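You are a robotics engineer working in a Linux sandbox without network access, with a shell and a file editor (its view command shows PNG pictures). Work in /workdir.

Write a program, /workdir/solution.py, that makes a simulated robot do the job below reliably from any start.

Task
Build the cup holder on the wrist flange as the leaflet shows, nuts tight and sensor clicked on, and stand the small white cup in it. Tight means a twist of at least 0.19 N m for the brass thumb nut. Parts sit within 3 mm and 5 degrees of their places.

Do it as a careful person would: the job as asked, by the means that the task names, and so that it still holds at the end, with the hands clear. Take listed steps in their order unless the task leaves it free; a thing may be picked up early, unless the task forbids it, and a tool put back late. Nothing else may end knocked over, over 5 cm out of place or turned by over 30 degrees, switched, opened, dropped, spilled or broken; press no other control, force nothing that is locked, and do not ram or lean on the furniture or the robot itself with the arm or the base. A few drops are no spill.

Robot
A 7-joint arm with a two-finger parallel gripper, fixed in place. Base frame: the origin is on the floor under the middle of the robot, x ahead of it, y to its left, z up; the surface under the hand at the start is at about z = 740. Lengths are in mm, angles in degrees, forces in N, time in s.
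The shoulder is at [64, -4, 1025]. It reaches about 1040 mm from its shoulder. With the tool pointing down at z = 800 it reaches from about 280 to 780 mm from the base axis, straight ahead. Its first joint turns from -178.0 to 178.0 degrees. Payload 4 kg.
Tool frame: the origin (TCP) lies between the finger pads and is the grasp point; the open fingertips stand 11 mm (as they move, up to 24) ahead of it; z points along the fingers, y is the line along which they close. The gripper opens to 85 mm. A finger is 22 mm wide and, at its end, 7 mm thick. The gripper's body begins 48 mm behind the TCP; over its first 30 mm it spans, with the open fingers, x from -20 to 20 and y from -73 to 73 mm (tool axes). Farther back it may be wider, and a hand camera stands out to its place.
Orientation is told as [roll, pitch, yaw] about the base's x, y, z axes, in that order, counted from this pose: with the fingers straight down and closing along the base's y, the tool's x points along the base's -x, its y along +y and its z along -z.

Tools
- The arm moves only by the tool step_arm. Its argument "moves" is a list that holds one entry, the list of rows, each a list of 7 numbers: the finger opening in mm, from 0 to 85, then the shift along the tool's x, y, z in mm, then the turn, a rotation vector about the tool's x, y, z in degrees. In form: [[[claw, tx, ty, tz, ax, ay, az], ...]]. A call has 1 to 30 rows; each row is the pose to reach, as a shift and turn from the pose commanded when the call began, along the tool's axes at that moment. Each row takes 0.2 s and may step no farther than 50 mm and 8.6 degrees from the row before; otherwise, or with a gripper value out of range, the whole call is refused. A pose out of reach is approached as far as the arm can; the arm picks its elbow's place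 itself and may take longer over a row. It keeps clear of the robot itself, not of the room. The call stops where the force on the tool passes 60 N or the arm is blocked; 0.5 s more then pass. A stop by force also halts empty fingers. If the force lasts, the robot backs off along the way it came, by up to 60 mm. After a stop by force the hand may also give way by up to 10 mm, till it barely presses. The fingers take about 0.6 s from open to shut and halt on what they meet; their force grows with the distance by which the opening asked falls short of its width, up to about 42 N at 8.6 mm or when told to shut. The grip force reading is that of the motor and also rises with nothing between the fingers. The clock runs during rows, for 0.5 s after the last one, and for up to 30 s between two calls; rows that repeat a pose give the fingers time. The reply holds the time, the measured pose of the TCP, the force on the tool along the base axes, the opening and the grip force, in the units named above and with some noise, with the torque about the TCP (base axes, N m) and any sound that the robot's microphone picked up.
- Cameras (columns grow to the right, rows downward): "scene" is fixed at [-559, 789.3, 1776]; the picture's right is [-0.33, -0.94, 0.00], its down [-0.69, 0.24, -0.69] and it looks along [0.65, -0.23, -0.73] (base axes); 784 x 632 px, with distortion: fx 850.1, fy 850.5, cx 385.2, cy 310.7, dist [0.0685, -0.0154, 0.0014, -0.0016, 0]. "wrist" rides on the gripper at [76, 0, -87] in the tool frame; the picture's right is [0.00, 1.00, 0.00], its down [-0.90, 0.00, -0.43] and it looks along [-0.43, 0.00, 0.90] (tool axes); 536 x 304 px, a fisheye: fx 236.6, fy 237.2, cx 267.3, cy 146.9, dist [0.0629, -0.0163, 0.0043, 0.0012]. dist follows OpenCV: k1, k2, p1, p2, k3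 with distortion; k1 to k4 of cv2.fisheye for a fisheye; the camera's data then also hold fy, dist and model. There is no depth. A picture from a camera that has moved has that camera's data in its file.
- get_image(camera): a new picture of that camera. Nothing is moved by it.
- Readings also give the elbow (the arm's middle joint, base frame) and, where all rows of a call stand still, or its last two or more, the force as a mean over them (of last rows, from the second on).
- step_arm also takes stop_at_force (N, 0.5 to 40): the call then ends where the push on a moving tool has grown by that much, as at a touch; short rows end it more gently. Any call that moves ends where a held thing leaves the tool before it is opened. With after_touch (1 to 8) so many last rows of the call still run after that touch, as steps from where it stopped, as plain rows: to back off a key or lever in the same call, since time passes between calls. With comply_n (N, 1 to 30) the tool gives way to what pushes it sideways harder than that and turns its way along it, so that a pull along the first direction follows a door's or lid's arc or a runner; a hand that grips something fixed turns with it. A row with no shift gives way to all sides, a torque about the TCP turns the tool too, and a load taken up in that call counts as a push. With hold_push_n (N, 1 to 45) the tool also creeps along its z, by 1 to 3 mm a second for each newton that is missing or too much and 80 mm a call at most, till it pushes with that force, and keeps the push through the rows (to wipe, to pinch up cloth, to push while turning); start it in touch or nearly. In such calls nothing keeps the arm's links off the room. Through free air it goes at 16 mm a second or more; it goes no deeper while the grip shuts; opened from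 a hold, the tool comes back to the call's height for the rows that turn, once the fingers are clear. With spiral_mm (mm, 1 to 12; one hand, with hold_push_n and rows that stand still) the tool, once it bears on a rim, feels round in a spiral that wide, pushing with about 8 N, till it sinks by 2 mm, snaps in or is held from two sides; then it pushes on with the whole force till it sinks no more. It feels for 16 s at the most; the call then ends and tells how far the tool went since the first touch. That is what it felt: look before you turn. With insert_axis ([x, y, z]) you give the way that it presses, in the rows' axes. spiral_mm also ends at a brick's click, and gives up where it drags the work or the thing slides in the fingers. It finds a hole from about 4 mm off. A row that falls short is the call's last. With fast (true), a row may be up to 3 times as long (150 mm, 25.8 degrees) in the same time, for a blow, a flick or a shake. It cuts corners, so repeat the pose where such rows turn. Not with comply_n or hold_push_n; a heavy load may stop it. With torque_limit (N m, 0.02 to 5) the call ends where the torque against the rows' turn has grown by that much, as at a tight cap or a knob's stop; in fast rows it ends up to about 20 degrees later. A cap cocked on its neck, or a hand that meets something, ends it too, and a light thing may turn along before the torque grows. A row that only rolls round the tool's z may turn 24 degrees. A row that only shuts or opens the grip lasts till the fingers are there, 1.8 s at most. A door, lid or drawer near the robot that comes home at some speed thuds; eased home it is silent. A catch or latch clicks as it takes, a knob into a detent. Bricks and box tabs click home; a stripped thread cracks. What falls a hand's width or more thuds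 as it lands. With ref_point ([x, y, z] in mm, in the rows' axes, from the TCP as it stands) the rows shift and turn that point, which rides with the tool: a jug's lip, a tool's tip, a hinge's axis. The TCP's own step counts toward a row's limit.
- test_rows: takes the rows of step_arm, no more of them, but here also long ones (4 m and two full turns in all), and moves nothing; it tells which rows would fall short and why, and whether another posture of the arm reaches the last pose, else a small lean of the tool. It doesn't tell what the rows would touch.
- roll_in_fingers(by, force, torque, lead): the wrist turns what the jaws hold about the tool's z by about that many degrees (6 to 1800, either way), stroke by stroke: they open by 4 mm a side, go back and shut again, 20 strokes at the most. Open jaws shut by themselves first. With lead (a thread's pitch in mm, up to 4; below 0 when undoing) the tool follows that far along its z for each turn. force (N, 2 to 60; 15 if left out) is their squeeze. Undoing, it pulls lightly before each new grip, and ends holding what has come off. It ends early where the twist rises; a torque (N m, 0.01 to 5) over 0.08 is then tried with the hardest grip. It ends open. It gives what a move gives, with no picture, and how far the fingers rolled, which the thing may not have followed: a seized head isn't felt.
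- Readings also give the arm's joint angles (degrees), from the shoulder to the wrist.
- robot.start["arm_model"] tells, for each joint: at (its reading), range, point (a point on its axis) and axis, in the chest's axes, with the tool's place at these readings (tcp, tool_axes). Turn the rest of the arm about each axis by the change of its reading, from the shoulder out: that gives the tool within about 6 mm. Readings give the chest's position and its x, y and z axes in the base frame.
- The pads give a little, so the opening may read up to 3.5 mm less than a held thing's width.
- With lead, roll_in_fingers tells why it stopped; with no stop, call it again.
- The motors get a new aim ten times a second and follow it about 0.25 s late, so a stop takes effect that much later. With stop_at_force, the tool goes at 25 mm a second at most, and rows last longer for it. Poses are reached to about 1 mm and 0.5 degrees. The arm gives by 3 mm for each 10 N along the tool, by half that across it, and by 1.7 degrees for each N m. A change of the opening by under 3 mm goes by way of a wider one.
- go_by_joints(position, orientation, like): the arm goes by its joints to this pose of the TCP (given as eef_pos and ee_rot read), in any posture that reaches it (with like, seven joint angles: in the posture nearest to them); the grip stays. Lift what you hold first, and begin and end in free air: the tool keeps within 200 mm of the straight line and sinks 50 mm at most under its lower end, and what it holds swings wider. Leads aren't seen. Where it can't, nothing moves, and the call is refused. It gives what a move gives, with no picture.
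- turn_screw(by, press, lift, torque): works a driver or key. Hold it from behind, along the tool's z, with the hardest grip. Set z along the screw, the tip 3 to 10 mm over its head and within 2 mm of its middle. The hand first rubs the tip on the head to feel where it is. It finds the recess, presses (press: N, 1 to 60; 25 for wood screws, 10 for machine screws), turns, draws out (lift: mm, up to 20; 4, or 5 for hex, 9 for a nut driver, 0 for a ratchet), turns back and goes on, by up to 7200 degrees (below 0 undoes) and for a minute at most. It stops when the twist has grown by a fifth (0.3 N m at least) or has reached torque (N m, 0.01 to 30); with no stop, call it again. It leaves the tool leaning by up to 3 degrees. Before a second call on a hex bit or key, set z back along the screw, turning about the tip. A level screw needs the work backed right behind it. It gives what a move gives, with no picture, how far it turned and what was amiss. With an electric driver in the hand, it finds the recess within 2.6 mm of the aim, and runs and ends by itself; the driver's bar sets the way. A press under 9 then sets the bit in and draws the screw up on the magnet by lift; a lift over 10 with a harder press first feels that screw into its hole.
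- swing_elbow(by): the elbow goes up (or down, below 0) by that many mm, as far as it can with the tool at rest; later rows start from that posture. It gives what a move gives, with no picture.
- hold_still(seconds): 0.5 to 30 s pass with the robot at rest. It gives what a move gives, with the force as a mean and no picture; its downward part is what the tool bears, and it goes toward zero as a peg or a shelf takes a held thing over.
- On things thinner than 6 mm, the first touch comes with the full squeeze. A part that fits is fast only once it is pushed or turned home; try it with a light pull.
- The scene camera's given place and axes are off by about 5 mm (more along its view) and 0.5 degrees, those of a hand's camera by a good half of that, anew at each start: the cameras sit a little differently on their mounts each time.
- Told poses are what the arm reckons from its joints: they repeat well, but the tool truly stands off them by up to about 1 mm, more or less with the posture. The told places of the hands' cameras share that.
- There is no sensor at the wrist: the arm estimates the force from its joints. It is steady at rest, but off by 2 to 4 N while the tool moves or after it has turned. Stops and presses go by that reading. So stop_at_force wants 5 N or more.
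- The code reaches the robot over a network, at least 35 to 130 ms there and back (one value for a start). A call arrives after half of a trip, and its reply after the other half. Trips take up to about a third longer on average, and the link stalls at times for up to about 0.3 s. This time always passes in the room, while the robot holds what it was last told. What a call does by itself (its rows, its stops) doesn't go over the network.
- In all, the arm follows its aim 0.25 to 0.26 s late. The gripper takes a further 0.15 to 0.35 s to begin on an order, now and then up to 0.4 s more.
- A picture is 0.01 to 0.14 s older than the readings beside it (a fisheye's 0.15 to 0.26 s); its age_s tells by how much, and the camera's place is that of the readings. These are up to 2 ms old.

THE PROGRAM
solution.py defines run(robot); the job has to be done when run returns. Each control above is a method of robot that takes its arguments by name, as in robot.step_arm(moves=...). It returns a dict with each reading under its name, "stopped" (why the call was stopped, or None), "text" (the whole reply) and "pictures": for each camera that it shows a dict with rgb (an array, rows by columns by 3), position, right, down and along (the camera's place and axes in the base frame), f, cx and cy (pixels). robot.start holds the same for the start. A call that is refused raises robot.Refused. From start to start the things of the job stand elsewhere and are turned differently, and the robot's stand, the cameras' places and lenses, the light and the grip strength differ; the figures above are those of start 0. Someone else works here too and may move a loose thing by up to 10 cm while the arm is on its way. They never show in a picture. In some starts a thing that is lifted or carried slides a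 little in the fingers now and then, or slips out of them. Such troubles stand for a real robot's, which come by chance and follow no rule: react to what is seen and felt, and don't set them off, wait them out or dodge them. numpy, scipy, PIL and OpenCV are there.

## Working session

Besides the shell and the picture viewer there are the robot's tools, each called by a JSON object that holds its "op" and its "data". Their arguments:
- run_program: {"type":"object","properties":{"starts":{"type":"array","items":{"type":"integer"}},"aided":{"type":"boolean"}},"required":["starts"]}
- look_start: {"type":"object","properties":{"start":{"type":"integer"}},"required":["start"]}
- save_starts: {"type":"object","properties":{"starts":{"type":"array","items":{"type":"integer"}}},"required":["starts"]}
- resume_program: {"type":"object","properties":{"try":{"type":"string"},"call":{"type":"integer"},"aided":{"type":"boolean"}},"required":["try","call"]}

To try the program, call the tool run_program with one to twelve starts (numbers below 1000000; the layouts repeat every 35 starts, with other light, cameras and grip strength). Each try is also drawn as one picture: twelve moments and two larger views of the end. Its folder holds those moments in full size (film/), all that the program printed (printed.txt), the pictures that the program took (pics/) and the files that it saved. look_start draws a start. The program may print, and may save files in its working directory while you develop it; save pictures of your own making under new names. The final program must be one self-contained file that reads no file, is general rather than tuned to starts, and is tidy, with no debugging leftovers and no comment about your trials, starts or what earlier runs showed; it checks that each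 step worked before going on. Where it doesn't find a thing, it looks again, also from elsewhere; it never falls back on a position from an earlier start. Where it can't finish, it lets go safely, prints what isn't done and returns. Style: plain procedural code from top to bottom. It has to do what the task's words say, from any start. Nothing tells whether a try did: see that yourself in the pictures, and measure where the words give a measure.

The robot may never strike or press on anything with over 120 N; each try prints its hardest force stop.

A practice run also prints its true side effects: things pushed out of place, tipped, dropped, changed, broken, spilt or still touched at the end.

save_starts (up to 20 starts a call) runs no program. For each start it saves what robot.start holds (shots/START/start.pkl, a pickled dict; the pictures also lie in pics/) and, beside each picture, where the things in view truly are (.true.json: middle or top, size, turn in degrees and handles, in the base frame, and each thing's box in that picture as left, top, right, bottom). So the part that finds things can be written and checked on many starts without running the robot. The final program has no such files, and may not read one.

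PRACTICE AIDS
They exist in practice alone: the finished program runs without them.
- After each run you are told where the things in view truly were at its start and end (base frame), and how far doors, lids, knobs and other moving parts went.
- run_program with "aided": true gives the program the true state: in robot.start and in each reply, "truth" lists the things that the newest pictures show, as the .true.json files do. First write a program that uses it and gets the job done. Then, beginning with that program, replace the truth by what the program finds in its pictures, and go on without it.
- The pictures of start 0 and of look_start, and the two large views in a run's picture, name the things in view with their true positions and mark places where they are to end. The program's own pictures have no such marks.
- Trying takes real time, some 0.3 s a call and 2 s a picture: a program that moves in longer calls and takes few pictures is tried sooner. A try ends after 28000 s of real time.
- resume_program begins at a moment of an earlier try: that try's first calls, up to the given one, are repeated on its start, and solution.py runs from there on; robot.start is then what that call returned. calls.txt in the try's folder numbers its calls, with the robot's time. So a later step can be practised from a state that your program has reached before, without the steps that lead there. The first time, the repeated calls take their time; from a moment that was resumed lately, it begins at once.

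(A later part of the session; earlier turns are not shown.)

```bash
cd /workdir && ls && cat build.sh && wc -l src/*.py && cat src/a_model.py src/b_vision.py
```

```text
__pycache__
body.py
build.sh
devlib.py
efit.py
geo.py
layouts.pkl
mont.py
par0.pkl
pics
runs
shots
solution.py
src
start0
t1.py
t10.py
t11.py
t12.out
t12.py
t13.py
t14.py
t15.py
t16.py
t2.py
t3.py
t4.py
t5.py
t6.py
t7.py
t8.py
t9.py
v
vis.py
#!/bin/bash
cd /workdir/src
if [ "$1" = final ]; then cat a_model.py b_vision.py c_motion.py d_work.py | grep -v '#DEV$' > ../solution.py; else cat a_model.py b_vision.py c_motion.py d_work.py z_dev.py > ../solution.py; fi
cd ..; python -m py_compile solution.py; wc -l solution.py
  223 src/a_model.py
  169 src/b_vision.py
  173 src/c_motion.py
  386 src/d_work.py
   32 src/z_dev.py
  983 total
"""Builds the cup holder on the tool stand's flange and stands the cup in it.

Lengths are in mm, angles in degrees. A pose is (x, y, z, roll, pitch, yaw) in the base frame. A thing's
origin is the middle of its underside; the hand's is the TCP, with all angles 0 when it points down.
"""
import itertools

import cv2
import numpy as np
from scipy.optimize import least_squares
from scipy.spatial.transform import Rotation

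TABLE = 740.0
DOWN = np.diag([-1.0, 1.0, -1.0])
UP = np.array([0.0, 0.0, 1.0])

state = {}
places = {}
mounted = []


# ---------------------------------------------------------------- geometry

def axes(pose):
    (ca, cb, cc), (sa, sb, sc) = heading(pose[3:]).tolist()
    return np.array([[cb * cc, sa * sb * cc - ca * sc, ca * sb * cc + sa * sc],
                     [cb * sc, sa * sb * sc + ca * cc, ca * sb * sc - sa * cc],
                     [-sb, sa * cb, ca * cb]])


def pose_of(point, matrix):
    angles = np.arctan2([matrix[2, 1], -matrix[2, 0], matrix[1, 0]],
                        [matrix[2, 2], np.hypot(matrix[0, 0], matrix[1, 0]), matrix[0, 0]])
    return np.concatenate([point, np.degrees(angles)])


def put(pose, points):
    return np.asarray(points) @ axes(pose).T + pose[:3]


def compose(pose, local):
    return pose_of(put(pose, local[:3]), axes(pose) @ axes(local))


def inverse(pose):
    return pose_of(-axes(pose).T @ pose[:3], axes(pose).T)


def upright(x, y, z, yaw=0.0):
    return np.array([x, y, z, 0, 0, yaw], float)


def raised(pose, height):
    return pose + upright(0, 0, height)


def heading(angle):
    return np.array([np.cos(np.radians(angle)), np.sin(np.radians(angle))])


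def bearing(vector):
    return np.degrees(np.arctan2(vector[1], vector[0]))


def wrap(angle):
    return (angle + 180) % 360 - 180


def apart(a, b):
    return np.hypot(a[0] - b[0], a[1] - b[1])


def ring(radius, z, x=0.0, y=0.0, n=24):
    return np.c_[(radius * heading(np.arange(n) * 360 / n)).T + [x, y], np.full(n, z)]


def line(start, end, n):
    return np.linspace(start, end, 2 * n + 1)[1::2]


def frame(half_x, half_y, z, n=8):
    corners = [(half_x, -half_y, z), (half_x, half_y, z), (-half_x, half_y, z), (-half_x, -half_y, z)]
    return np.vstack([line(corners[i - 1], corners[i], n) for i in range(4)])


def slab(x0, x1, y0, y1, z, gap=6):
    xs, ys = (np.linspace(a, b, int((b - a) / gap) + 2) for a, b in ((x0, x1), (y0, y1)))
    return np.array(list(itertools.product(xs, ys, [z])))


def disc(radius, z, x=0.0):
    return np.vstack([ring(r, z, x, n=int(r * 1.5) + 6) for r in np.arange(radius, 0, -7)])


def on_board(points):
    """Points of the leaflet's leaning board, given across it and up it."""
    points = np.asarray(points, float)
    return points[:, :1] * [1, 0, 0] + points[:, 1:2] * [0, 0.454, 0.891]


# ---------------------------------------------------------------- models of the things
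# An edge sample is: point, tangent, a face's normal, and the range of that normal's cosine to the
# line of sight in which the edge shows.

def edge(points, tangents, normals=UP, shows=(0.05, 2)):
    return np.hstack([points] + [np.broadcast_to(a, (len(points), len(np.atleast_2d(a)[0])))
                                 for a in (tangents, normals, shows)])


def rim(radius, z, x=0.0, y=0.0, n=32):
    return edge(ring(radius, z, x, y, n), np.cross(UP, ring(1, 0, n=n)))


def foot(radius, z, x=0.0, n=32):
    return edge(ring(radius, z, x, n=n), np.cross(UP, ring(1, 0, n=n)), ring(1, 0, n=n), (0.15, 2))


def flanks(radius, heights):
    return np.vstack([edge(ring(radius, z, n=72), UP, ring(1, 0, n=72), (-0.03, 0.03)) for z in heights])


def ledge(start, end, top, bottom=None, n=8):
    """A straight upper edge, with the thing to its left, and the edge at its foot."""
    along = np.r_[np.subtract(end, start), 0] / apart(start, end)
    samples = edge(line((*start, top), (*end, top), n), along)
    if bottom is None:
        return samples
    return np.vstack([samples, edge(line((*start, bottom), (*end, bottom), n), along, np.cross(along, UP), (0.15, 2))])


def ledges(half_x, half_y, top, bottom=None, n=10, corner=4):
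    x, y, u, v = half_x, half_y, half_x - corner, half_y - corner
    sides = [((x, -v), (x, v)), ((u, y), (-u, y)), ((-x, v), (-x, -v)), ((-u, -y), (u, -y))]
    return np.vstack([ledge(a, b, top, bottom, n) for a, b in sides])


ARM_EDGES = np.vstack([
    ledges(28, 42, 12, 0), rim(6.5, 12, n=16), rim(3.4, 12, y=30, n=12), rim(3.4, 12, y=-30, n=12),
    rim(35, 8, 92, n=40), rim(27.25, 8, 92, n=40), foot(35, 0, 92)])
ARM_EDGES = ARM_EDGES[(abs(ARM_EDGES[:, 0] - 44) > 17) | (abs(ARM_EDGES[:, 1]) > 14)]

EDGES = {
    'stand': np.vstack([rim(45, 80, n=64), rim(6.25, 80), ledges(60, 60, 7.5, n=14)]),
    'pin': np.vstack([rim(5.2, 40, n=20), foot(6, 0.5, n=20), flanks(6, (5, 11, 17, 23, 29, 35))]),
    'spacer': np.vstack([ledges(42, 28, 12, 0), rim(6.6, 12, n=16), rim(3.5, 12, 30, n=12), rim(3.5, 12, -30, n=12)]),
    'arm': ARM_EDGES,
    'nut': np.vstack([rim(12.2, 14.6), rim(3, 14.6, n=16), foot(12.2, 0)]),
    'sensor': np.vstack([rim(7, 22, n=20), foot(8, 0, n=20), flanks(8, (4, 8, 12, 16))]),
    'liner': np.vstack([rim(30, 24, n=40), rim(23.6, 24, n=40)]),
    'cup': rim(28.5, 54.5, n=48),
}

# How a thing looks: (cue, weight, points at which the cue is read).
LOOKS = {
    'stand': [('edge', 0.7, ring(45, 80, n=32)), ('edge', 0.7, frame(60, 60, 7)), ('edge', 0.3, ring(6, 80, n=8)),
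              ('edge', 0.2, line((-28, -51, 7), (28, -51, 7), 8)), ('edge', -0.8, ring(18, 80, n=12)),
              ('edge', -0.8, frame(72, 72, 7))],
    'leaflet': [('light', 1, on_board(line((-200, 9), (200, 9), 16))),
                ('light', -1, line((-200, -12, 8), (200, -12, 8), 16)),
                ('light', 1, on_board(list(itertools.product((-203, 203), (9, 60, 120))))),
                ('light', -1, on_board(list(itertools.product((-220, 220), (9, 60, 120))))),
                ('edge', 1, on_board(line((-200, 60), (200, 60), 24))),
                ('edge', -1, line((-200, -20, 8), (200, -20, 8), 16))],
    'block': [('edge', 1, frame(25, 25, 16, 5)), ('edge', 0.3, ring(6, 16, n=8)),
              ('edge', -0.7, ring(16, 16, n=12)), ('edge', -0.7, frame(36, 36, 16, 5))],
    'arm': [('cream', 0.5, frame(21, 36, 10, 5)), ('cream', 0.5, ring(31, 10, 92, n=16)),
            ('cream', -0.3, ring(19, 10, 92, n=10)), ('cream', -0.3, ring(43, 10, 92, n=16)[np.r_[0:7, 10:16]]),
            ('cream', -0.4, frame(36, 50, 10, 4))],
    'spacer': [('dark', 1, frame(36, 22, 12, 6)), ('dark', -1.5, frame(52, 38, 12, 6)),
               ('edge', 0.5, frame(42, 28, 12, 6)), ('edge', -0.5, frame(52, 38, 12, 6))],
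    'cup': [('cream', 0.6, ring(17, 60, n=12)), ('cream', 0.4, ring(7, 72, n=6)), ('cream', -1, ring(36, 54, n=16)),
            ('edge', 0.6, ring(27, 54)), ('edge', -0.6, ring(38, 54))],
    'liner': [('blue', 1, ring(27, 24)), ('blue', -1, ring(39, 24))],
    'nut': [('gleam', 1.2, ring(8, 14, n=12)), ('gleam', -0.4, ring(18, 8, n=16)), ('brass', -1, ring(18, 8, n=16)),
            ('brass', -0.2, ring(1, 14, n=1))],
    'sensor': [('orange', 0.5, ring(4, 8, n=6)), ('orange', 0.5, ring(5, 18, n=6)), ('orange', -1, ring(16, 8, n=12))],
    'pin': [('brass', 1, np.vstack([ring(2, z, n=4) for z in (8, 18, 34)])), ('brass', -1.6, ring(12, 18, n=16))],
}
YAWS = {'spacer': range(0, 180, 5), 'arm': range(0, 360, 4), 'block': range(0, 90, 6)}

# The upper surfaces that the hand has to keep clear of.
SOLIDS = {
    'stand': np.vstack([slab(-60, 60, -60, 60, 8), ring(72, 11, n=8)[1::2], ring(28, 40), ring(45, 68, n=48),
                        disc(45, 80)]
                       + [ring(3, z, y=y, n=4) for y in (-30, 30) for z in (98, 117)]),
    'leaflet': on_board(slab(-215, 215, 0, 300, 0, 16)),
    'block': slab(-25, 25, -25, 25, 16),
    'arm': np.vstack([slab(-28, 28, -42, 42, 12), slab(28, 60, -12, 12, 12), ring(35, 8, 92, n=40),
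                      ring(28, 8, 92, n=32), ring(35, 0, 92, n=40), ring(2, 20, 44.5, n=4)]),
    'spacer': slab(-42, 42, -28, 28, 12),
    'cup': np.vstack([disc(28.5, 55), ring(25, 28), ring(21, 5), ring(18, 68), ring(5, 82)]),
    'liner': np.vstack([ring(30, 24, n=40), ring(24, 24, n=32), ring(28, 8)]),
    'nut': np.vstack([disc(12.5, 15), ring(12.5, 4)]),
    'sensor': np.vstack([ring(8, 23, n=10), ring(8, 8, n=10)]),
    'pin': np.vstack([ring(6, z, n=8) for z in (8, 24, 40)]),
}


def kind_of(name):
    return name.split()[-1]


def fingertip(opening):
    """How far the fingertips stand ahead of the TCP."""
    return np.sqrt(56.7 ** 2 - (opening / 2 - 5.4) ** 2) - 32.2


def finger_boxes(opening):
    """The pad, its joint and the links of one finger, as (low corner, high corner) in tool axes."""
    tip, y = fingertip(opening), opening / 2
    outer = max(y + 31, 67)
    return np.array([[(-11, y, tip - 38), (11, y + 8, tip)],
                     [(-14, y, tip - 55), (14, y + 31, tip - 38)],
                     [(-20, y - 5, tip - 72), (20, (y + 31 + outer) / 2, tip - 53)],
                     [(-20, 0, -104), (20, outer, min(tip - 72, -48))]])


# Half of the gripper's body, its socket, the camera with its bracket and housing, and the wrist.
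HAND_BOXES = np.array([[(-38, 0, -220), (38, 38, -103)], [(-54, 0, -122), (0, 18, -84)],
                       [(62, 0, -116), (98, 14, -83)], [(0, 0, -128), (70, 10, -105)],
                       [(0, 0, -165), (77, 50, -142)], [(-55, 0, -370), (55, 55, -220)]], float)


# ---------------------------------------------------------------- vision

def camera(view, mount=None):
    """Place and axes of the wrist camera, corrected for the way it sits on its mount."""
    mount = state['mount'] if mount is None else mount
    matrix = view['axes'] @ Rotation.from_rotvec(mount[3:], degrees=True).as_matrix()
    return view['position'] + view['axes'] @ mount[:3], matrix


def project(view, points, mount=None):
    position, matrix = camera(view, mount)
    local = (points - position) @ matrix
    radius = np.hypot(local[..., 0], local[..., 1]) + 1e-9
    angle = np.minimum(np.arctan2(radius, local[..., 2]), 1.5)
    scale = angle * np.polyval([*view['dist'][::-1], 1], angle ** 2) / radius
    return local[..., :2] * scale[..., None] * [view['f'], view['fy']] + [view['cx'], view['cy']]


def sample(image, pixels):
    pixels = np.atleast_2d(pixels).astype(np.float32)
    return cv2.remap(image, np.atleast_2d(pixels[..., 0]), np.atleast_2d(pixels[..., 1]), cv2.INTER_LINEAR)


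def make_view(picture, hand, opening):
    u, _, v = np.linalg.svd(np.array([picture[key] for key in ('right', 'down', 'along')], float).T)
    return dict(picture, axes=u @ v, rgb=picture['rgb'].astype(np.float32), hand=hand, opening=opening)


def ramp(value, zero, one):
    return np.clip((value - zero) / (one - zero), 0, 1)


def cues(view):
    """Maps of colour, lightness and edges, all taken against the table's own colour."""
    if 'cues' not in view:
        image = (cv2.GaussianBlur(view['rgb'], (0, 0), 0.7) + 2) / state['table colour']
        red, green, blue = cv2.split(image.astype(np.float32))
        warmth = (red - blue) / (red + blue)
        hue = (red - green) / np.maximum(red - blue, 0.01)
        light = np.log((red + green + blue) / 3)
        slope = np.hypot(cv2.Sobel(light, -1, 1, 0), cv2.Sobel(light, -1, 0, 1)) / 8
        brass = ramp(warmth, 0.14, 0.3) * ramp(hue, 0.52, 0.42)
        glare = ramp(view['rgb'][..., :2].min(axis=2), 225, 245) * ramp(light - cv2.blur(light, (31, 31)), 0, 0.08)
        view['cues'] = {
            'brass': brass,
            'gleam': np.maximum(brass, 0.8 * glare),
            'orange': ramp(warmth, 0.12, 0.3) * ramp(hue, 0.42, 0.52),
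            'blue': ramp(warmth, -0.1, -0.3),
            'dark': ramp(light, -0.08, -0.5) * ramp(abs(warmth), 0.25, 0.1),
            'cream': 0.6 * ramp(warmth, 0.02, 0.11) * ramp(warmth, 0.36, 0.26) + np.clip(2 * light, -0.3, 0.7),
            'light': np.clip(3 * light, -0.6, 1.5),
            'edge': cv2.GaussianBlur(slope ** 2 / (slope ** 2 + 0.02 ** 2), (0, 0), 1.0)}
    return view['cues']


def open_sight(view, screens=()):
    """A map that is 1 where neither the fingers nor one of the named things stand in the picture."""
    rows, columns = np.indices(view['rgb'].shape[:2])
    sight = (np.hypot(columns - view['cx'], rows - view['cy']) < 1.08 * view['f']).astype(np.float32)
    bodies = []
    for box, side in itertools.product(finger_boxes(view['opening']), (-1, 1)):
        corners = np.array(list(itertools.product(*(box + [[-1], [1]]).T))) * [1, side, 1]
        bodies.append(put(view['hand'], corners @ DOWN))
    for name in screens:
        points = put(places[name], SOLIDS[kind_of(name)])
        bodies.append(points[points[:, 2] > TABLE + 30] if name == 'stand' else points)
    for points in bodies:
        cv2.fillConvexPoly(sight, cv2.convexHull(project(view, points).astype(np.int32)), 0)
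    return cv2.erode(sight, np.ones((3, 3), np.uint8))


def mosaic(views, sights, cue, origin, size, step, z):
    """A cue's mean over the views on a square grid at height z; nearer views count for more."""
    coarse = (np.arange(size // 4) * 4 + 1.5) * step
    points = np.dstack(np.meshgrid(origin[0] + coarse, origin[1] + coarse) + (np.full((len(coarse),) * 2, z),))
    total, weight = 0, 0.02
    for view, sight in zip(views, sights):
        pixels = cv2.resize(project(view, points).astype(np.float32), (size, size))
        nearness = (350 / np.linalg.norm(points - view['position'], axis=2)) ** 4
        share = sample(sight, pixels) * cv2.resize(nearness.astype(np.float32), (size, size))
        total, weight = total + share * sample(cues(view)[cue], pixels), weight + share
    return total / weight


def search(kind, views, centre, half, screens=(), taken=(), yaws=None):
    """The pose round the centre that looks most like the thing, and how much so (about 0 to 1)."""
    looks = LOOKS[kind]
    span = max(abs(points[:, :2]).max() for _, _, points in looks)
    step = 2 if span < 45 else 3 if span < 150 else 5
    margin, inner = int(span * 1.42 / step) + 3, int(half / step / 2) * 4 + 4
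    size = (inner + 2 * margin + 3) // 4 * 4
    corner = np.array(centre[:2]) - inner // 2 * step
    sights = [open_sight(view, screens) for view in views]
    layers = {(cue, z): mosaic(views, sights, cue, corner - margin * step, size, step, centre[2] + z)
              for cue, z in {(cue, z) for cue, _, points in looks for z in points[:, 2]}}
    barred = np.zeros((inner, inner), np.float32)
    for name in taken:
        outline = (put(places[name], SOLIDS[kind_of(name)])[:, :2] - corner) / step
        cv2.fillConvexPoly(barred, cv2.convexHull(outline.astype(np.int32)), 9)
    best = (-9, None)
    for yaw in YAWS.get(kind, [0]) if yaws is None else yaws:
        score = -barred
        for cue, weight, points in looks:
            cells = np.rint(put(upright(0, 0, 0, yaw), points)[:, :2] / step).astype(int) + margin
            score = score + weight / len(points) * sum(layers[cue, z][j:j + inner, i:i + inner]
                                                       for (i, j), z in zip(cells, points[:, 2]))
        j, i = np.unravel_index(np.argmax(cv2.GaussianBlur(score, (0, 0), 0.8)), score.shape)
        if score[j, i] > best[0]:
            best = (score[j, i], upright(*(corner + step * np.array([i, j])), centre[2], yaw))
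    return best[1], best[0]


def find_edges(view, sight, samples, pose, mount, reach):
    """For the edge samples in sight: their points, the nearest picture edge, its normal and a weight."""
    points, matrix = put(pose, samples[:, :3]), axes(pose)
    ray = camera(view, mount)[0] - points
    facing = (samples[:, 6:9] @ matrix.T * ray).sum(1) / np.linalg.norm(ray, axis=1)
    pixels = project(view, points, mount)
    shown = (facing > samples[:, 9]) & (facing < samples[:, 10]) & (sample(sight, pixels)[0] > 0.9)
    along = project(view, points + 0.1 * samples[:, 3:6] @ matrix.T, mount) - pixels
    along /= np.linalg.norm(along, axis=1, keepdims=True) + 1e-9
    normal = along[:, ::-1] * [1, -1]
    offsets = np.arange(-reach - 1, reach + 1.01, 0.25)
    profile = sum(sample(view['rgb'], (pixels + k * along)[:, None] + offsets[:, None] * normal[:, None])
                  for k in (-1, 0, 1)) / 3
    slope = np.linalg.norm(profile[:, 6:] - profile[:, :-6], axis=2)
    before, here, after, offsets = slope[:, :-2], slope[:, 1:-1], slope[:, 2:], offsets[4:-4]
    peaks = here * (here >= before) * (here > after)
    pick = np.arange(len(points)), np.argmax(peaks * np.exp(-0.5 * (offsets / reach) ** 2), axis=1)
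    bend = before[pick] - 2 * here[pick] + after[pick] - 1e-6
    offset = offsets[pick[1]] + 0.25 * np.clip(0.5 * (before[pick] - after[pick]) / bend, -1, 1)
    found = pixels + offset[:, None] * normal
    return samples[shown, :3], found[shown], normal[shown], ramp(peaks[pick], 6, 36)[shown] ** 0.5


def fit(samples, views, pose, slack, screens=(), reaches=(4, 3, 2, 1.5, 1.5), mount_slack=np.zeros(6)):
    """Moves a model onto the pictures' edges. The slack tells how free each number of its pose is, in
    its own axes. Gives the pose, the camera's mount and the share of the edges in sight that agree."""
    slack = np.r_[slack, mount_slack].astype(float)
    sights = [open_sight(view, screens) for view in views]

    def unpack(values):
        change = np.zeros(12)
        change[slack > 0] = values
        return compose(pose, change[:6]), state['mount'] + change[6:]

    def misses(values):
        moved, mount = unpack(values)
        return np.concatenate([((project(view, put(moved, points), mount) - pixels) * normal).sum(1) * weight
                               for view, (points, pixels, normal, weight) in zip(views, found)]
                              + [0.5 * values / slack[slack > 0]])

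    values = np.zeros(np.count_nonzero(slack))
    for reach in reaches:
        found = [find_edges(view, sight, samples, *unpack(values), reach) for view, sight in zip(views, sights)]
        result = least_squares(misses, values, loss='cauchy', f_scale=reach / 4, max_nfev=6)
        values = result.x
    weights = np.concatenate([f[3] for f in found])
    agree = (weights > 0.3) & (abs(result.fun[:len(weights)]) < 0.7 * weights)
    return *unpack(values), agree.sum() / max(len(agree), 12)


def table_colour(views, centre):
    points = put(upright(*centre[:2], TABLE), slab(-200, 200, -200, 200, 0, 8))
    pixels = [project(view, points) for view in views]
    colours = [sample(view['rgb'], at)[0][sample(open_sight(view), at)[0] > 0.9] for view, at in zip(views, pixels)]
    return np.median(np.vstack(colours), axis=0) + 2
```

```bash
cd /workdir && cat src/c_motion.py src/z_dev.py
```

```text
# ---------------------------------------------------------------- motion

class Trouble(Exception):
    """A step did not work as it should."""


def hand():
    return np.r_[state['reading']['eef_pos'], state['reading']['ee_rot']]


def note(reply, aim=None):
    """Keeps the reply, and follows the pose that the arm was last told, which rows count from."""
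    state['reading'] = reply
    if aim is None or np.linalg.norm(aim[:3] - hand()[:3]) > 2:
        state['aim'], state['free moves'] = hand(), 0
    else:
        state['free moves'] += 1
        state['aim'] = compose(aim, compose(inverse(aim), hand()) * max(1 / state['free moves'], 0.15))
    dev_reply(reply)  #DEV
    return reply


def rows_for(poses):
    steps = [compose(inverse(state['aim']), pose) for pose in poses]
    return [[[float(state['opening']), *(DOWN @ step[:3]).tolist(),
              *(DOWN @ Rotation.from_matrix(axes(step)).as_rotvec(degrees=True)).tolist()] for step in steps]]


def follow(poses, **options):
    """Runs through the poses. Gives True where a touch ended the move early."""
    for first in range(0, len(poses), 20):
        chunk = poses[first:first + 20]
        reply = state['robot'].step_arm(moves=rows_for(chunk), **options)
        note(reply, None if reply['stopped'] else chunk[-1])
        check_hold()
        if reply['stopped'] and options:
            return True
        if reply['stopped'] or np.linalg.norm(hand()[:3] - chunk[-1][:3]) > 6:
            raise Trouble('the arm did not get through (%s)' % reply['stopped'])
    return False


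def between(start, end, pace):
    turn = Rotation.from_matrix(axes(start).T @ axes(end)).as_rotvec()
    count = int(max(np.linalg.norm(end[:3] - start[:3]) / pace, np.degrees(np.linalg.norm(turn)) / 8)) + 1
    return [pose_of(start[:3] + share * (end - start)[:3], axes(start) @ Rotation.from_rotvec(share * turn).as_matrix())
            for share in np.arange(1, count + 1) / count]


def move(*poses, pace=30):
    starts = (state['aim'],) + poses
    follow([row for start, end in zip(starts, poses) for row in between(start, end, pace)])


def feel(pose, pace=2.5, force=6):
    """Goes slowly to the pose. Gives True where the hand touched something first."""
    return follow(between(state['aim'], pose, pace), stop_at_force=force)


def press(force, **options):
    """Bears straight down with that force. Gives the reply's text."""
    reply = note(state['robot'].step_arm(moves=rows_for([state['aim']] * 8), hold_push_n=force, **options))
    check_hold()
    return reply['text']


def grip(opening):
    """Sets the fingers and gives the width that they come to."""
    state['opening'] = opening
    return note(state['robot'].step_arm(moves=rows_for([state['aim']] * 2)), state['aim'])['width']


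def check_hold():
    if state['held'] and (state['reading']['width'] < state['held']['width'] - 2.5
                          or 'left' in str(state['reading']['stopped'])):
        name, state['held'] = state['held']['name'], None
        places[name] = upright(*hand()[:2], TABLE)
        raise Trouble('the %s slipped out of the fingers' % name)


def look():
    note(state['robot'].hold_still(seconds=0.5), state['aim'])
    reply = state['robot'].get_image(camera='wrist')
    dev_picture(reply)  #DEV
    return make_view(reply['pictures']['wrist'], hand(), state['reading']['width'])


def backed(pose, distance):
    """The hand's pose, drawn back along its fingers."""
    return compose(pose, upright(0, 0, distance))


def safe_height():
    """The TCP's height at which the fingers and what they hold pass over everything."""
    top = TABLE + (195 if 'cup' in mounted else 150)
    held = state['held']
    return top + max(27, -put(held['pose'], [0, 0, 0])[2] + 5 if held else 0)


def over(pose):
    return backed(pose, max(safe_height() - pose[2], 0) / axes(pose)[2, 2])


def from_shoulder(pose):
    offset = pose[:2] - state['shoulder'][:2]
    return np.hypot(*offset), bearing(offset)


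def stretch(pose):
    """The distance from the shoulder to the wrist."""
    return np.linalg.norm(backed(pose, 309.5)[:3] - state['shoulder'])


def route(target):
    """Poses that swing the hand round the shoulder to the target, near enough to pass the leaflet,
    and turn it the way that the last joint has room for."""
    start = state['aim']
    (radius, azimuth), (end_radius, end_azimuth) = from_shoulder(start), from_shoulder(target)
    swing, joint = wrap(end_azimuth - azimuth), state['reading']['joint angles'][6]
    turn = wrap(joint + target[5] - start[5] - swing) - joint + swing
    first = np.r_[radius, azimuth, start[2:]]
    last = np.r_[end_radius, azimuth + swing, target[2:5], start[5] + turn]
    stops = [first, last]
    if abs(swing) > 8 or abs(turn) > 60 and max(abs(start[4]), abs(target[4])) > 5:
        stops[1:1] = [np.r_[min(stop[0], 620), stop[1:3], 0, 0, stop[5]] for stop in stops]
    poses = []
    for a, b in zip(stops, stops[1:]):
        change = abs(b - a)
        length = np.linalg.norm([change[0], np.radians(change[1]) * max(a[0], b[0]), change[2]])
        for stop in np.linspace(a, b, int(max(length / 40, np.linalg.norm(change[3:]) / 8) + 0.99) + 1)[1:]:
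            poses.append(np.r_[state['shoulder'][:2] + stop[0] * heading(stop[1]), stop[2:]])
    return poses + [target]


def in_reach(poses):
    few = poses[:-1][::max(3, len(poses) // 25 + 1)] + poses[-1:]
    reply = state['robot'].test_rows(moves=rows_for(few))
    dev_log('test', reply['text'][:200]) if 'fall short' in reply['text'] else None  #DEV
    return 'fall short' not in reply['text']


def go_elbow_up(target):
    azimuth = from_shoulder(target)[1]
    posture = [azimuth, 30, 0, 70, 0, 80, wrap(180 + target[5] - azimuth)]
    try:
        reply = state['robot'].go_by_joints(position=target[:3].tolist(), orientation=wrap(target[3:]).tolist(),
                                            like=[float(angle) for angle in posture])
    except state['robot'].Refused as refusal:
        raise Trouble('the arm finds no way (%s)' % refusal)
    state['free moves'] = 9
    if note(reply, target)['stopped']:
        raise Trouble('the arm did not get through (%s)' % reply['stopped'])
    check_hold()


def rise():
    if state['aim'][2] < safe_height() - 3:
        move(over(state['aim']))


def travel(target):
    rise()
    if not in_reach(route(target)):
        high = [upright(*(state['shoulder'][:2] + np.clip(radius, 330, 560) * heading(azimuth)), TABLE + 260, pose[5])
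                for pose in (state['aim'], target) for radius, azimuth in [from_shoulder(pose)]]
        if in_reach(route(high[0])):
            follow(route(high[0]))
        go_elbow_up(high[1])
        if not in_reach(route(target)):
            go_elbow_up(target)
    follow(route(target))




import pickle, time, sys, traceback
np.set_printoptions(precision=2, suppress=True, linewidth=250)
DEV = dict(f=None, n=0, t0=time.time())
SKIP = ('time_s', 'eef_pos', 'ee_rot', 'wrist_force', 'wrist_torque', 'width', 'gripper_force', 'joint angles', 'elbow', 'chest position', 'chest axes', "joints allow a turn about the tool's z of", 'mean force')


def dev_log(*a):
    if DEV['f'] is None:
        DEV['f'] = open('out.txt', 'w')
    print('#', *a, file=DEV['f'], flush=True)


def dev_reply(r):
    who = [f.name for f in traceback.extract_stack()[:-2] if f.filename == traceback.extract_stack()[-1].filename][-3:]
    extra = [l for l in r['text'].split('\n') if l.split(':')[0] not in SKIP]
    dev_log('   ', '>'.join(who), r['time_s'], r['eef_pos'], r['ee_rot'], 'F', r['wrist_force'], 'Tz', r['wrist_torque'][2], 'w', r['width'], r['gripper_force'], 'j', [round(r['joint angles'][i]) for i in (2, 6)], extra or '', r.get('stopped') or '')


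def dev_picture(r):
    DEV['n'] += 1
    with open('views.pkl', 'ab') as f:
        pickle.dump(dict(n=DEV['n'], picture=r['pictures']['wrist'], hand=hand(), width=state['reading']['width'], truth=r.get('truth'), mount=state['mount'], held=state['held'], places=dict(places), mounted=list(mounted), colour=state.get('table colour')), f)
    dev_log('picture', DEV['n'], 'wall %d' % (time.time() - DEV['t0']))
    if r.get('truth'):
        dev_log('      truth', ' '.join('%s%s/%d/%d' % (t['name'].split()[-1], [round(c) for c in t['centre']], t['yaw'], t['tilt']) for t in r['truth'] if apart(t['centre'], hand()) < 130))


def dev_look():
    state['held']['ref'] = None
    look()
```

```bash
cd /workdir && cat src/d_work.py
```

```text
# ---------------------------------------------------------------- finding the things

LOOSE = ['arm', 'spacer', 'liner', 'cup', 'block', 'first nut', 'second nut', 'sensor', 'pin']
SURE = {'arm': 0.75, 'spacer': 0.68, 'liner': 0.5, 'cup': 0.8, 'block': 0.5, 'nut': 0.55, 'sensor': 0.45, 'pin': 0.45}
ON_TABLE = (5, 5, 0, 0, 0, 5)


def screens():
    return ['stand', 'leaflet'] + mounted


def sweep():
    """Pictures of the whole work area from above."""
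    views = []
    for offset in (-5, 10, 25, 40, -20, -35, -50):
        azimuth = bearing(state['centre']) + offset
        pose = np.r_[540 * heading(azimuth), TABLE + 320, 0, 12, azimuth - 90]
        try:
            travel(pose) if views or 'stand' in places else go_elbow_up(pose)
            views.append(look())
        except Trouble as trouble:
            print('Left out a view:', trouble)
    return views


def views_round(point, height, turns):
    views = []
    for turn in turns:
        travel(upright(point[0], point[1], height, from_shoulder(point)[1] + turn))
        views.append(look())
    return views


def survey():
    """Finds the stand, measures it and the camera's mount from all sides, and finds all the rest."""
    far = sweep()
    state['table colour'] = table_colour(far, state['centre'])
    facing = bearing(state['centre']) - 90 + np.arange(-72, 73, 4)
    stand, score = search('stand', far, state['centre'], 320, yaws=facing)
    dev_log('stand', stand, score)  #DEV
    if score < 0.55:
        raise Trouble('the tool stand is not in sight')
    places['stand'] = stand
    places['leaflet'], _ = search('leaflet', far, put(stand, [0, 180, 0]), 200, yaws=stand[5] + np.arange(-40, 41, 2))
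    mount_slack = (3, 3, 3, 0.4, 0.4, 0.4)
    stand, mount, _ = fit(EDGES['stand'], far, stand, ON_TABLE, reaches=(5, 4, 3, 2), mount_slack=mount_slack)
    dev_log('far fit', stand, mount)  #DEV
    state['mount'] = mount
    near = views_round(stand, TABLE + 200, (-60, -140, -220, -300))
    stand, mount, share = fit(EDGES['stand'], far + near, stand, ON_TABLE, reaches=(6, 5, 4, 3, 2, 1.5, 1.5),
                              mount_slack=mount_slack)
    dev_log('near fit', stand, mount, share)  #DEV
    state['mount'], places['stand'] = mount, stand
    if share < 0.4:
        raise Trouble('the tool stand could not be measured')
    for name in LOOSE:
        places[name], score = search(kind_of(name), far + near, stand, 520, screens(), list(places))
        dev_log('found', name, places[name], score)  #DEV
    spread = put(inverse(stand), obstacles(None))[:, :2]
    state['table'] = spread.min(axis=0), spread.max(axis=0)


def spot(name, views, half):
    """Looks for a loose thing round its last known place, and notes where it is."""
    kind = kind_of(name)
    pose, score = search(kind, views, places[name], half, screens(), [other for other in places if other != name])
    share = 1
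    if score > SURE[kind] and kind in EDGES:
        pose, _, share = fit(EDGES[kind], views, pose, ON_TABLE[:5] + (5 * (kind in YAWS),), screens())
    dev_log('spot', name, pose, round(score, 2), round(share, 2), 'moved %.1f' % apart(pose, places[name]))  #DEV
    if score > SURE[kind] and share > 0.3:
        places[name] = pose
        return True
    return False


def seek(name):
    """Looks for a thing that is not where it was, from round about and then over the whole table."""
    radius, azimuth = from_shoulder(places[name])
    point = state['shoulder'][:2] + np.clip(radius, 330, 600) * heading(min(azimuth, 92))
    views = views_round(point, TABLE + 270, (-90, -180, -270))
    if any(spot(name, some, 180) for some in [views] + [[view] for view in views]):
        return
    views += sweep() + views_round(places['stand'], TABLE + 250, (-90, -180, -270))
    places[name] = places['stand'].copy()
    if not any(spot(name, some, 520) for some in [views] + [[view] for view in views]):
        raise Trouble('the %s is not in sight' % name)


# ---------------------------------------------------------------- handling the parts

# width between the pads, opening to go down with, opening that holds, fingertips' height, part's height
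GRIPS = {'pin': (12, 30, 0, 24, 40), 'spacer': (56, 72, 0, 3, 12), 'arm': (24, 42, 0, 3, 20),
         'nut': (24, 40, 0, 5, 15), 'sensor': (16, 32, 0, 11, 23), 'liner': (60, 74, 54, 15, 24),
         'cup': (57, 74, 52, 39, 82)}
TILTS = (0, 5, 10, 20, 30, 40, 50, -5, -10, -20, -30)

# Each part's seat in the stand's axes (x towards the ring, y along the studs), and the height at which
# its underside meets the first hole, stud or peg on the way there.
SEATS = {'pin': (upright(0, 0, 68, -90), 80), 'spacer': (upright(0, 0, 80, -90), 116.5),
         'arm': (upright(0, 0, 92), 116.5), 'first nut': (upright(0, 30, 104, -90), 116.5),
         'second nut': (upright(0, -30, 104, -90), 116.5), 'sensor': (upright(44.5, 0, 104), 112),
         'liner': (upright(92, 0, 88), 100), 'cup': (upright(92, 0, 92), 112)}


def seat_of(name):
    return compose(places['stand'], SEATS[name][0])


def obstacles(but, things=None):
    things = places if things is None else things
    return np.vstack([put(pose, SOLIDS[kind_of(name)]) for name, pose in things.items() if name != but])


def clearance(pose, opening, points):
    """The least distance from the points to the hand on its way in along its fingers."""
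    local = (points - pose[:3]) @ axes(pose) @ DOWN
    local[:, 1] = abs(local[:, 1])
    local = local[(np.hypot(local[:, 0], local[:, 1]) < 130) & (local[:, 2] < 50)][:, None]
    boxes = np.vstack([finger_boxes(opening), HAND_BOXES])
    gaps = np.maximum(np.maximum(boxes[:, 0] - [0, 0, 150] - local, local - boxes[:, 1]), 0)
    return np.linalg.norm(gaps, axis=2).min(initial=99)


def grasps(name):
    """The ways to take the part, plain ones first: a cost, the fingertips' pose on the part, the width,
    the opening, and whether the part can be mounted from that grasp."""
    kind = kind_of(name)
    width, opening, _, height, _ = GRIPS[kind]
    if kind == 'arm':
        holds = [(yaw / 18, (44, 0, yaw), width, opening, True) for yaw in (0, 180)]
        holds += [(5, (0, y, yaw), 56, 72, False) for y in (-28, 28) for yaw in (90, 270)]
    elif kind == 'spacer':
        holds = [(abs(x) / 4, (x, 0, yaw), width, opening, x == 0) for x in (0, -20, 20) for yaw in (0, 180)]
        holds += [(20, (0, 0, yaw + skew), width, 85, False) for skew in (-22, 22) for yaw in (0, 180)]
    else:
        yaws = np.arange(0, 360, 15) + places['stand'][5] - places[name][5]
        holds = [(3 * abs(shift) + less, (*(shift * heading(yaw)), yaw), width, opening - less, shift == 0)
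                 for yaw in yaws for less in (0, 7) for shift in ((0, -6, 6) if width < 30 else (0,))]
    ways = []
    for (cost, (x, y, yaw), width, opening, proper), tilt in itertools.product(holds, TILTS):
        lean = np.sin(np.radians(tilt))
        tips = np.r_[[x, y] - 4 * lean * heading(yaw), max(height, 3 + 11 * abs(lean)), 0, tilt, yaw]
        proper = proper and tilt == 0
        ways.append((cost + abs(tilt) + 60 * (not proper), tips, width, opening, proper))
    return sorted(ways, key=lambda way: way[0])


def plan_grasp(name, things=None, barred=()):
    """The handiest grasp that is in reach and keeps the hand clear of everything else, or None."""
    others, own = obstacles(name, things), put(places[name], SOLIDS[kind_of(name)])
    best, least = None, np.inf
    for cost, tips, width, opening, proper in grasps(name):
        if cost >= least:
            break
        pose = backed(compose(places[name], tips), fingertip(width))
        radius, azimuth = from_shoulder(backed(pose, 309.5))
        roll, reach = abs(wrap(180 + pose[5] - azimuth)), max(stretch(pose), stretch(over(pose)))
        cost += roll / 10 + max(roll - 140, 0) + max(reach - 700, 0) + abs(wrap(pose[5] - state['aim'][5])) / 25
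        if cost >= least or reach > 728 or radius < 230 or roll > 170 - abs(pose[4]) or any(
                apart(pose, bad) < 15 and abs(wrap(pose[3:] - bad[3:])).max() < 4 for bad in barred):
            continue
        room = min(clearance(pose, gap, others) for gap in (opening, width))
        cost += 2 * max(9 - room, 0) ** 2
        if room > 1 and cost < least and (opening == 85 or clearance(pose, opening, own) > 1.5):
            best, least = dict(pose=pose, width=width, opening=opening, proper=proper, room=room, cost=cost), cost
    return best


def pick_up(name):
    """Takes the part from the table. Gives True where it can be mounted from this grasp."""
    kind, barred = kind_of(name), []
    for _ in range(8):
        grasp = plan_grasp(name, barred=barred)
        if not grasp:
            raise Trouble('the hand cannot get at the %s' % name)
        dev_log('grasp', name, grasp)  #DEV
        rise()
        state['opening'] = grasp['opening']
        try:
            travel(over(grasp['pose']))
        except Trouble:
            barred.append(grasp['pose'])
            continue
        high = look()
        for other in LOOSE:
            if other != name and other not in mounted and apart(places[other], places[name]) < 220:
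                spot(other, [high], 110)
        if not spot(name, [high], 120):
            seek(name)
            continue
        grasp = plan_grasp(name, barred=barred)
        if not grasp or apart(over(grasp['pose']), hand()) > 20 or abs(wrap(grasp['pose'] - hand())[3:]).max() > 20:
            continue
        if not in_reach([over(grasp['pose']), grasp['pose']]):
            barred.append(grasp['pose'])
            continue
        state['opening'] = grasp['opening']
        move(over(grasp['pose']), backed(grasp['pose'], GRIPS[kind][4] - GRIPS[kind][3] + 16))
        low, slack = look(), ON_TABLE[:5] + (5 * (kind in YAWS),)
        alone, _, share = fit(EDGES[kind], [low], places[name], slack, screens())
        dev_log('low', alone, share)  #DEV
        if share < 0.3 or apart(alone, places[name]) > 3:
            continue
        seen = fit(EDGES[kind], [high, low], places[name], (5, 5, 0.5) + slack[3:], screens(), (2, 1.5, 1.5))[0]
        dev_log('both', seen)  #DEV
        seen[2] = TABLE
        pose = compose(seen, compose(inverse(places[name]), grasp['pose']))
        places[name] = seen
        feel(pose, pace=4)
        if np.linalg.norm(hand()[:3] - pose[:3]) > 2.5:
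            continue
        if abs(grip(GRIPS[kind][2]) - grasp['width'] + 1) > 3.5:
            grip(grasp['opening'])
            continue
        if kind not in YAWS:
            seen[5] = hand()[5]
        inside = compose(inverse(hand()), seen)
        if grasp['proper']:
            inside[[1, 5]] = 0, 180 * round(inside[5] / 180)
        state['held'] = dict(name=name, pose=inside, width=state['reading']['width'], opening=grasp['opening'])
        del places[name]
        dev_log('held', state['held'])  #DEV
        dev_look()  #DEV
        move(raised(state['aim'], 6), over(raised(state['aim'], 6)), pace=20)
        return grasp['proper']
    raise Trouble('the %s could not be taken' % name)


def let_go():
    """Opens the fingers and draws them off the part."""
    held, state['held'] = state['held'], None
    places[held['name']] = compose(hand(), held['pose'])
    grip(held['opening'])
    rise()


def free_spots(held):
    """Poses for the held part, roomy and near ones first, within the span of table that the things lay on."""
    stand, (low, high) = places['stand'], state['table']
    points = np.vstack([obstacles(None), put(seat_of('arm'), SOLIDS['arm'])])[::3, :2]
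    own = SOLIDS[kind_of(held['name'])][::5]
    rated = []
    for point in put(stand, slab(low[0], high[0], low[1], 60, 0, 20)):
        radius, azimuth = from_shoulder(point)
        if 330 < radius < 620 and azimuth < 92 and apart(point, stand) > 130:
            for turn in (180, 135, 225):
                pose = upright(*point, azimuth + turn + held['pose'][5])
                outline = put(pose, own)
                near = points[np.hypot(*(points - point[:2]).T) < 200]
                room = np.linalg.norm(outline[:, None, :2] - near, axis=2).min(initial=99)
                local = put(inverse(stand), outline)[:, :2]
                if room > 15 and (local > low).all() and (local < high).all():
                    rated.append((apart(pose, hand()) - 12 * min(room, 60) + abs(turn - 180) / 5, pose))
    return [pose for _, pose in sorted(rated, key=lambda entry: entry[0])]


def put_down():
    """Sets the held part down on a free patch of the table, in easy reach."""
    held = state['held']
    for part in free_spots(held):
        pose = compose(part, inverse(held['pose']))
        wrist = from_shoulder(backed(pose, 309.5))[0]
        if 260 < wrist < 660 and clearance(pose, held['opening'], obstacles(None)) > 10:
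            break
    else:
        raise Trouble('there is no free patch for the %s' % held['name'])
    dev_log('put down', part)  #DEV
    travel(over(raised(pose, 20)))
    move(raised(pose, 20))
    feel(raised(pose, -4), pace=2)
    move(raised(state['aim'], 0.7))
    let_go()
    places[held['name']] = upright(*places[held['name']][:2], TABLE, places[held['name']][5])


def clear_the_way():
    """Moves those parts away from the stand that would be hard to take once their turn has come."""
    waiting = [name for name in SEATS if name not in mounted]
    for name in waiting[:0:-1] * 2:
        if min(apart(places[name], places['stand']), apart(places[name], seat_of('cup'))) < 150:
            later = dict(places, **{other: seat_of(other) for other in waiting[:waiting.index(name)]})
            then, now = plan_grasp(name, later), plan_grasp(name)
            if now and (not then or then['cost'] > now['cost'] + 25):
                pick_up(name)
                put_down()


# ---------------------------------------------------------------- assembling

def insert(name):
    """Lowers the held part onto its seat. Gives True where it got there."""
    kind, held = kind_of(name), state['held']
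    seat, entry = seat_of(name), TABLE + SEATS[name][1]
    if kind == 'spacer':
        held['pose'][5] = 0
    if kind == 'nut':
        seat[2] += 6
    hover = compose(raised(seat, entry - seat[2] + 9), inverse(held['pose']))
    travel(over(hover))
    move(hover)
    view = look()
    part, _, share = fit(EDGES[kind], [view], compose(hand(), held['pose']), (2, 0.3, 0.3, 0, 0, 0))
    dev_log('in hand', compose(inverse(hand()), part) - held['pose'], share)  #DEV
    target = compose(seat, inverse(held['pose']))
    feel(raised(target, -2))
    short = hand()[2] - target[2]
    dev_log('short', short, hand() - target)  #DEV
    text = state['reading']['text']
    if short > 1.5 or kind == 'sensor' and 'snap' not in text:
        text += press(25 if kind == 'sensor' else 12, spiral_mm=3)
        short = hand()[2] - target[2]
        dev_log('short after spiral', short, hand() - target)  #DEV
    return short < 1.5 and (kind != 'sensor' or 'snap' in text)


def tighten(name):
    """Runs the nut down its stud and proves the twist that it holds."""
    state['held'] = None
    places[name] = seat_of(name)
    for _ in range(6):
        reply = note(state['robot'].roll_in_fingers(by=1800, lead=1, torque=0.3))
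        if 'twist' in str(reply['stopped']) + reply['text']:
            break
    else:
        raise Trouble('the %s does not come tight' % name)
    state['opening'] = 40
    rise()
    pose = backed(raised(seat_of(name), 5), fingertip(24))
    travel(over(pose))
    move(raised(pose, 16))
    feel(pose)
    grip(0)
    rest = note(state['robot'].hold_still(seconds=0.5), state['aim'])['wrist_torque'][2]
    for _ in range(3):
        follow(between(state['aim'], state['aim'] + upright(0, 0, 0, -12), 9))
        twist = note(state['robot'].hold_still(seconds=0.5), state['aim'])['wrist_torque'][2]
        dev_log('twist', twist, rest)  #DEV
    grip(34)
    dev_log('free', note(state['robot'].hold_still(seconds=0.5), state['aim'])['wrist_torque'][2])  #DEV
    rise()


def install(name):
    for _ in range(4):
        try:
            if not pick_up(name):
                put_down()
            elif insert(name):
                tighten(name) if kind_of(name) == 'nut' else let_go()
                places[name] = seat_of(name)
                mounted.append(name)
                view = look()
                part, _, share = fit(EDGES[kind_of(name)], [view], places[name], (0.5, 0.5, 5, 0, 0, 0))
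                dev_log('MOUNTED', name, part - places[name], share,  #DEV
                        search(kind_of(name), [view], places[name], 6, yaws=[places[name][5]])[1])  #DEV
                return
            else:
                raise Trouble('the %s does not go onto its seat' % name)
        except Trouble as trouble:
            print('Trying again:', trouble)
            dev_log('TROUBLE', trouble)  #DEV
            if state['held']:
                put_down()
    raise Trouble('the %s could not be mounted' % name)


def run(robot):
    places.clear()
    mounted.clear()
    scene, model = robot.start['pictures']['scene'], robot.start['arm_model']
    state.update(robot=robot, opening=85, held=None, mount=np.zeros(6),
                 shoulder=np.add(robot.start['chest position'], model['point'][1]),
                 centre=scene['position'] + scene['along'] * (TABLE - scene['position'][2]) / scene['along'][2])
    note(robot.start)
    try:
        survey()
        for name in SEATS:
            if name in ('pin', 'arm'):
                clear_the_way()
            install(name)
        move(raised(state['aim'], 40))
        print('The cup holder is built and the cup stands in it.')
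    except Trouble as trouble:
        print('Stopped:', trouble)
        print('Not done:', ', '.join(name for name in SEATS if name not in mounted))
```

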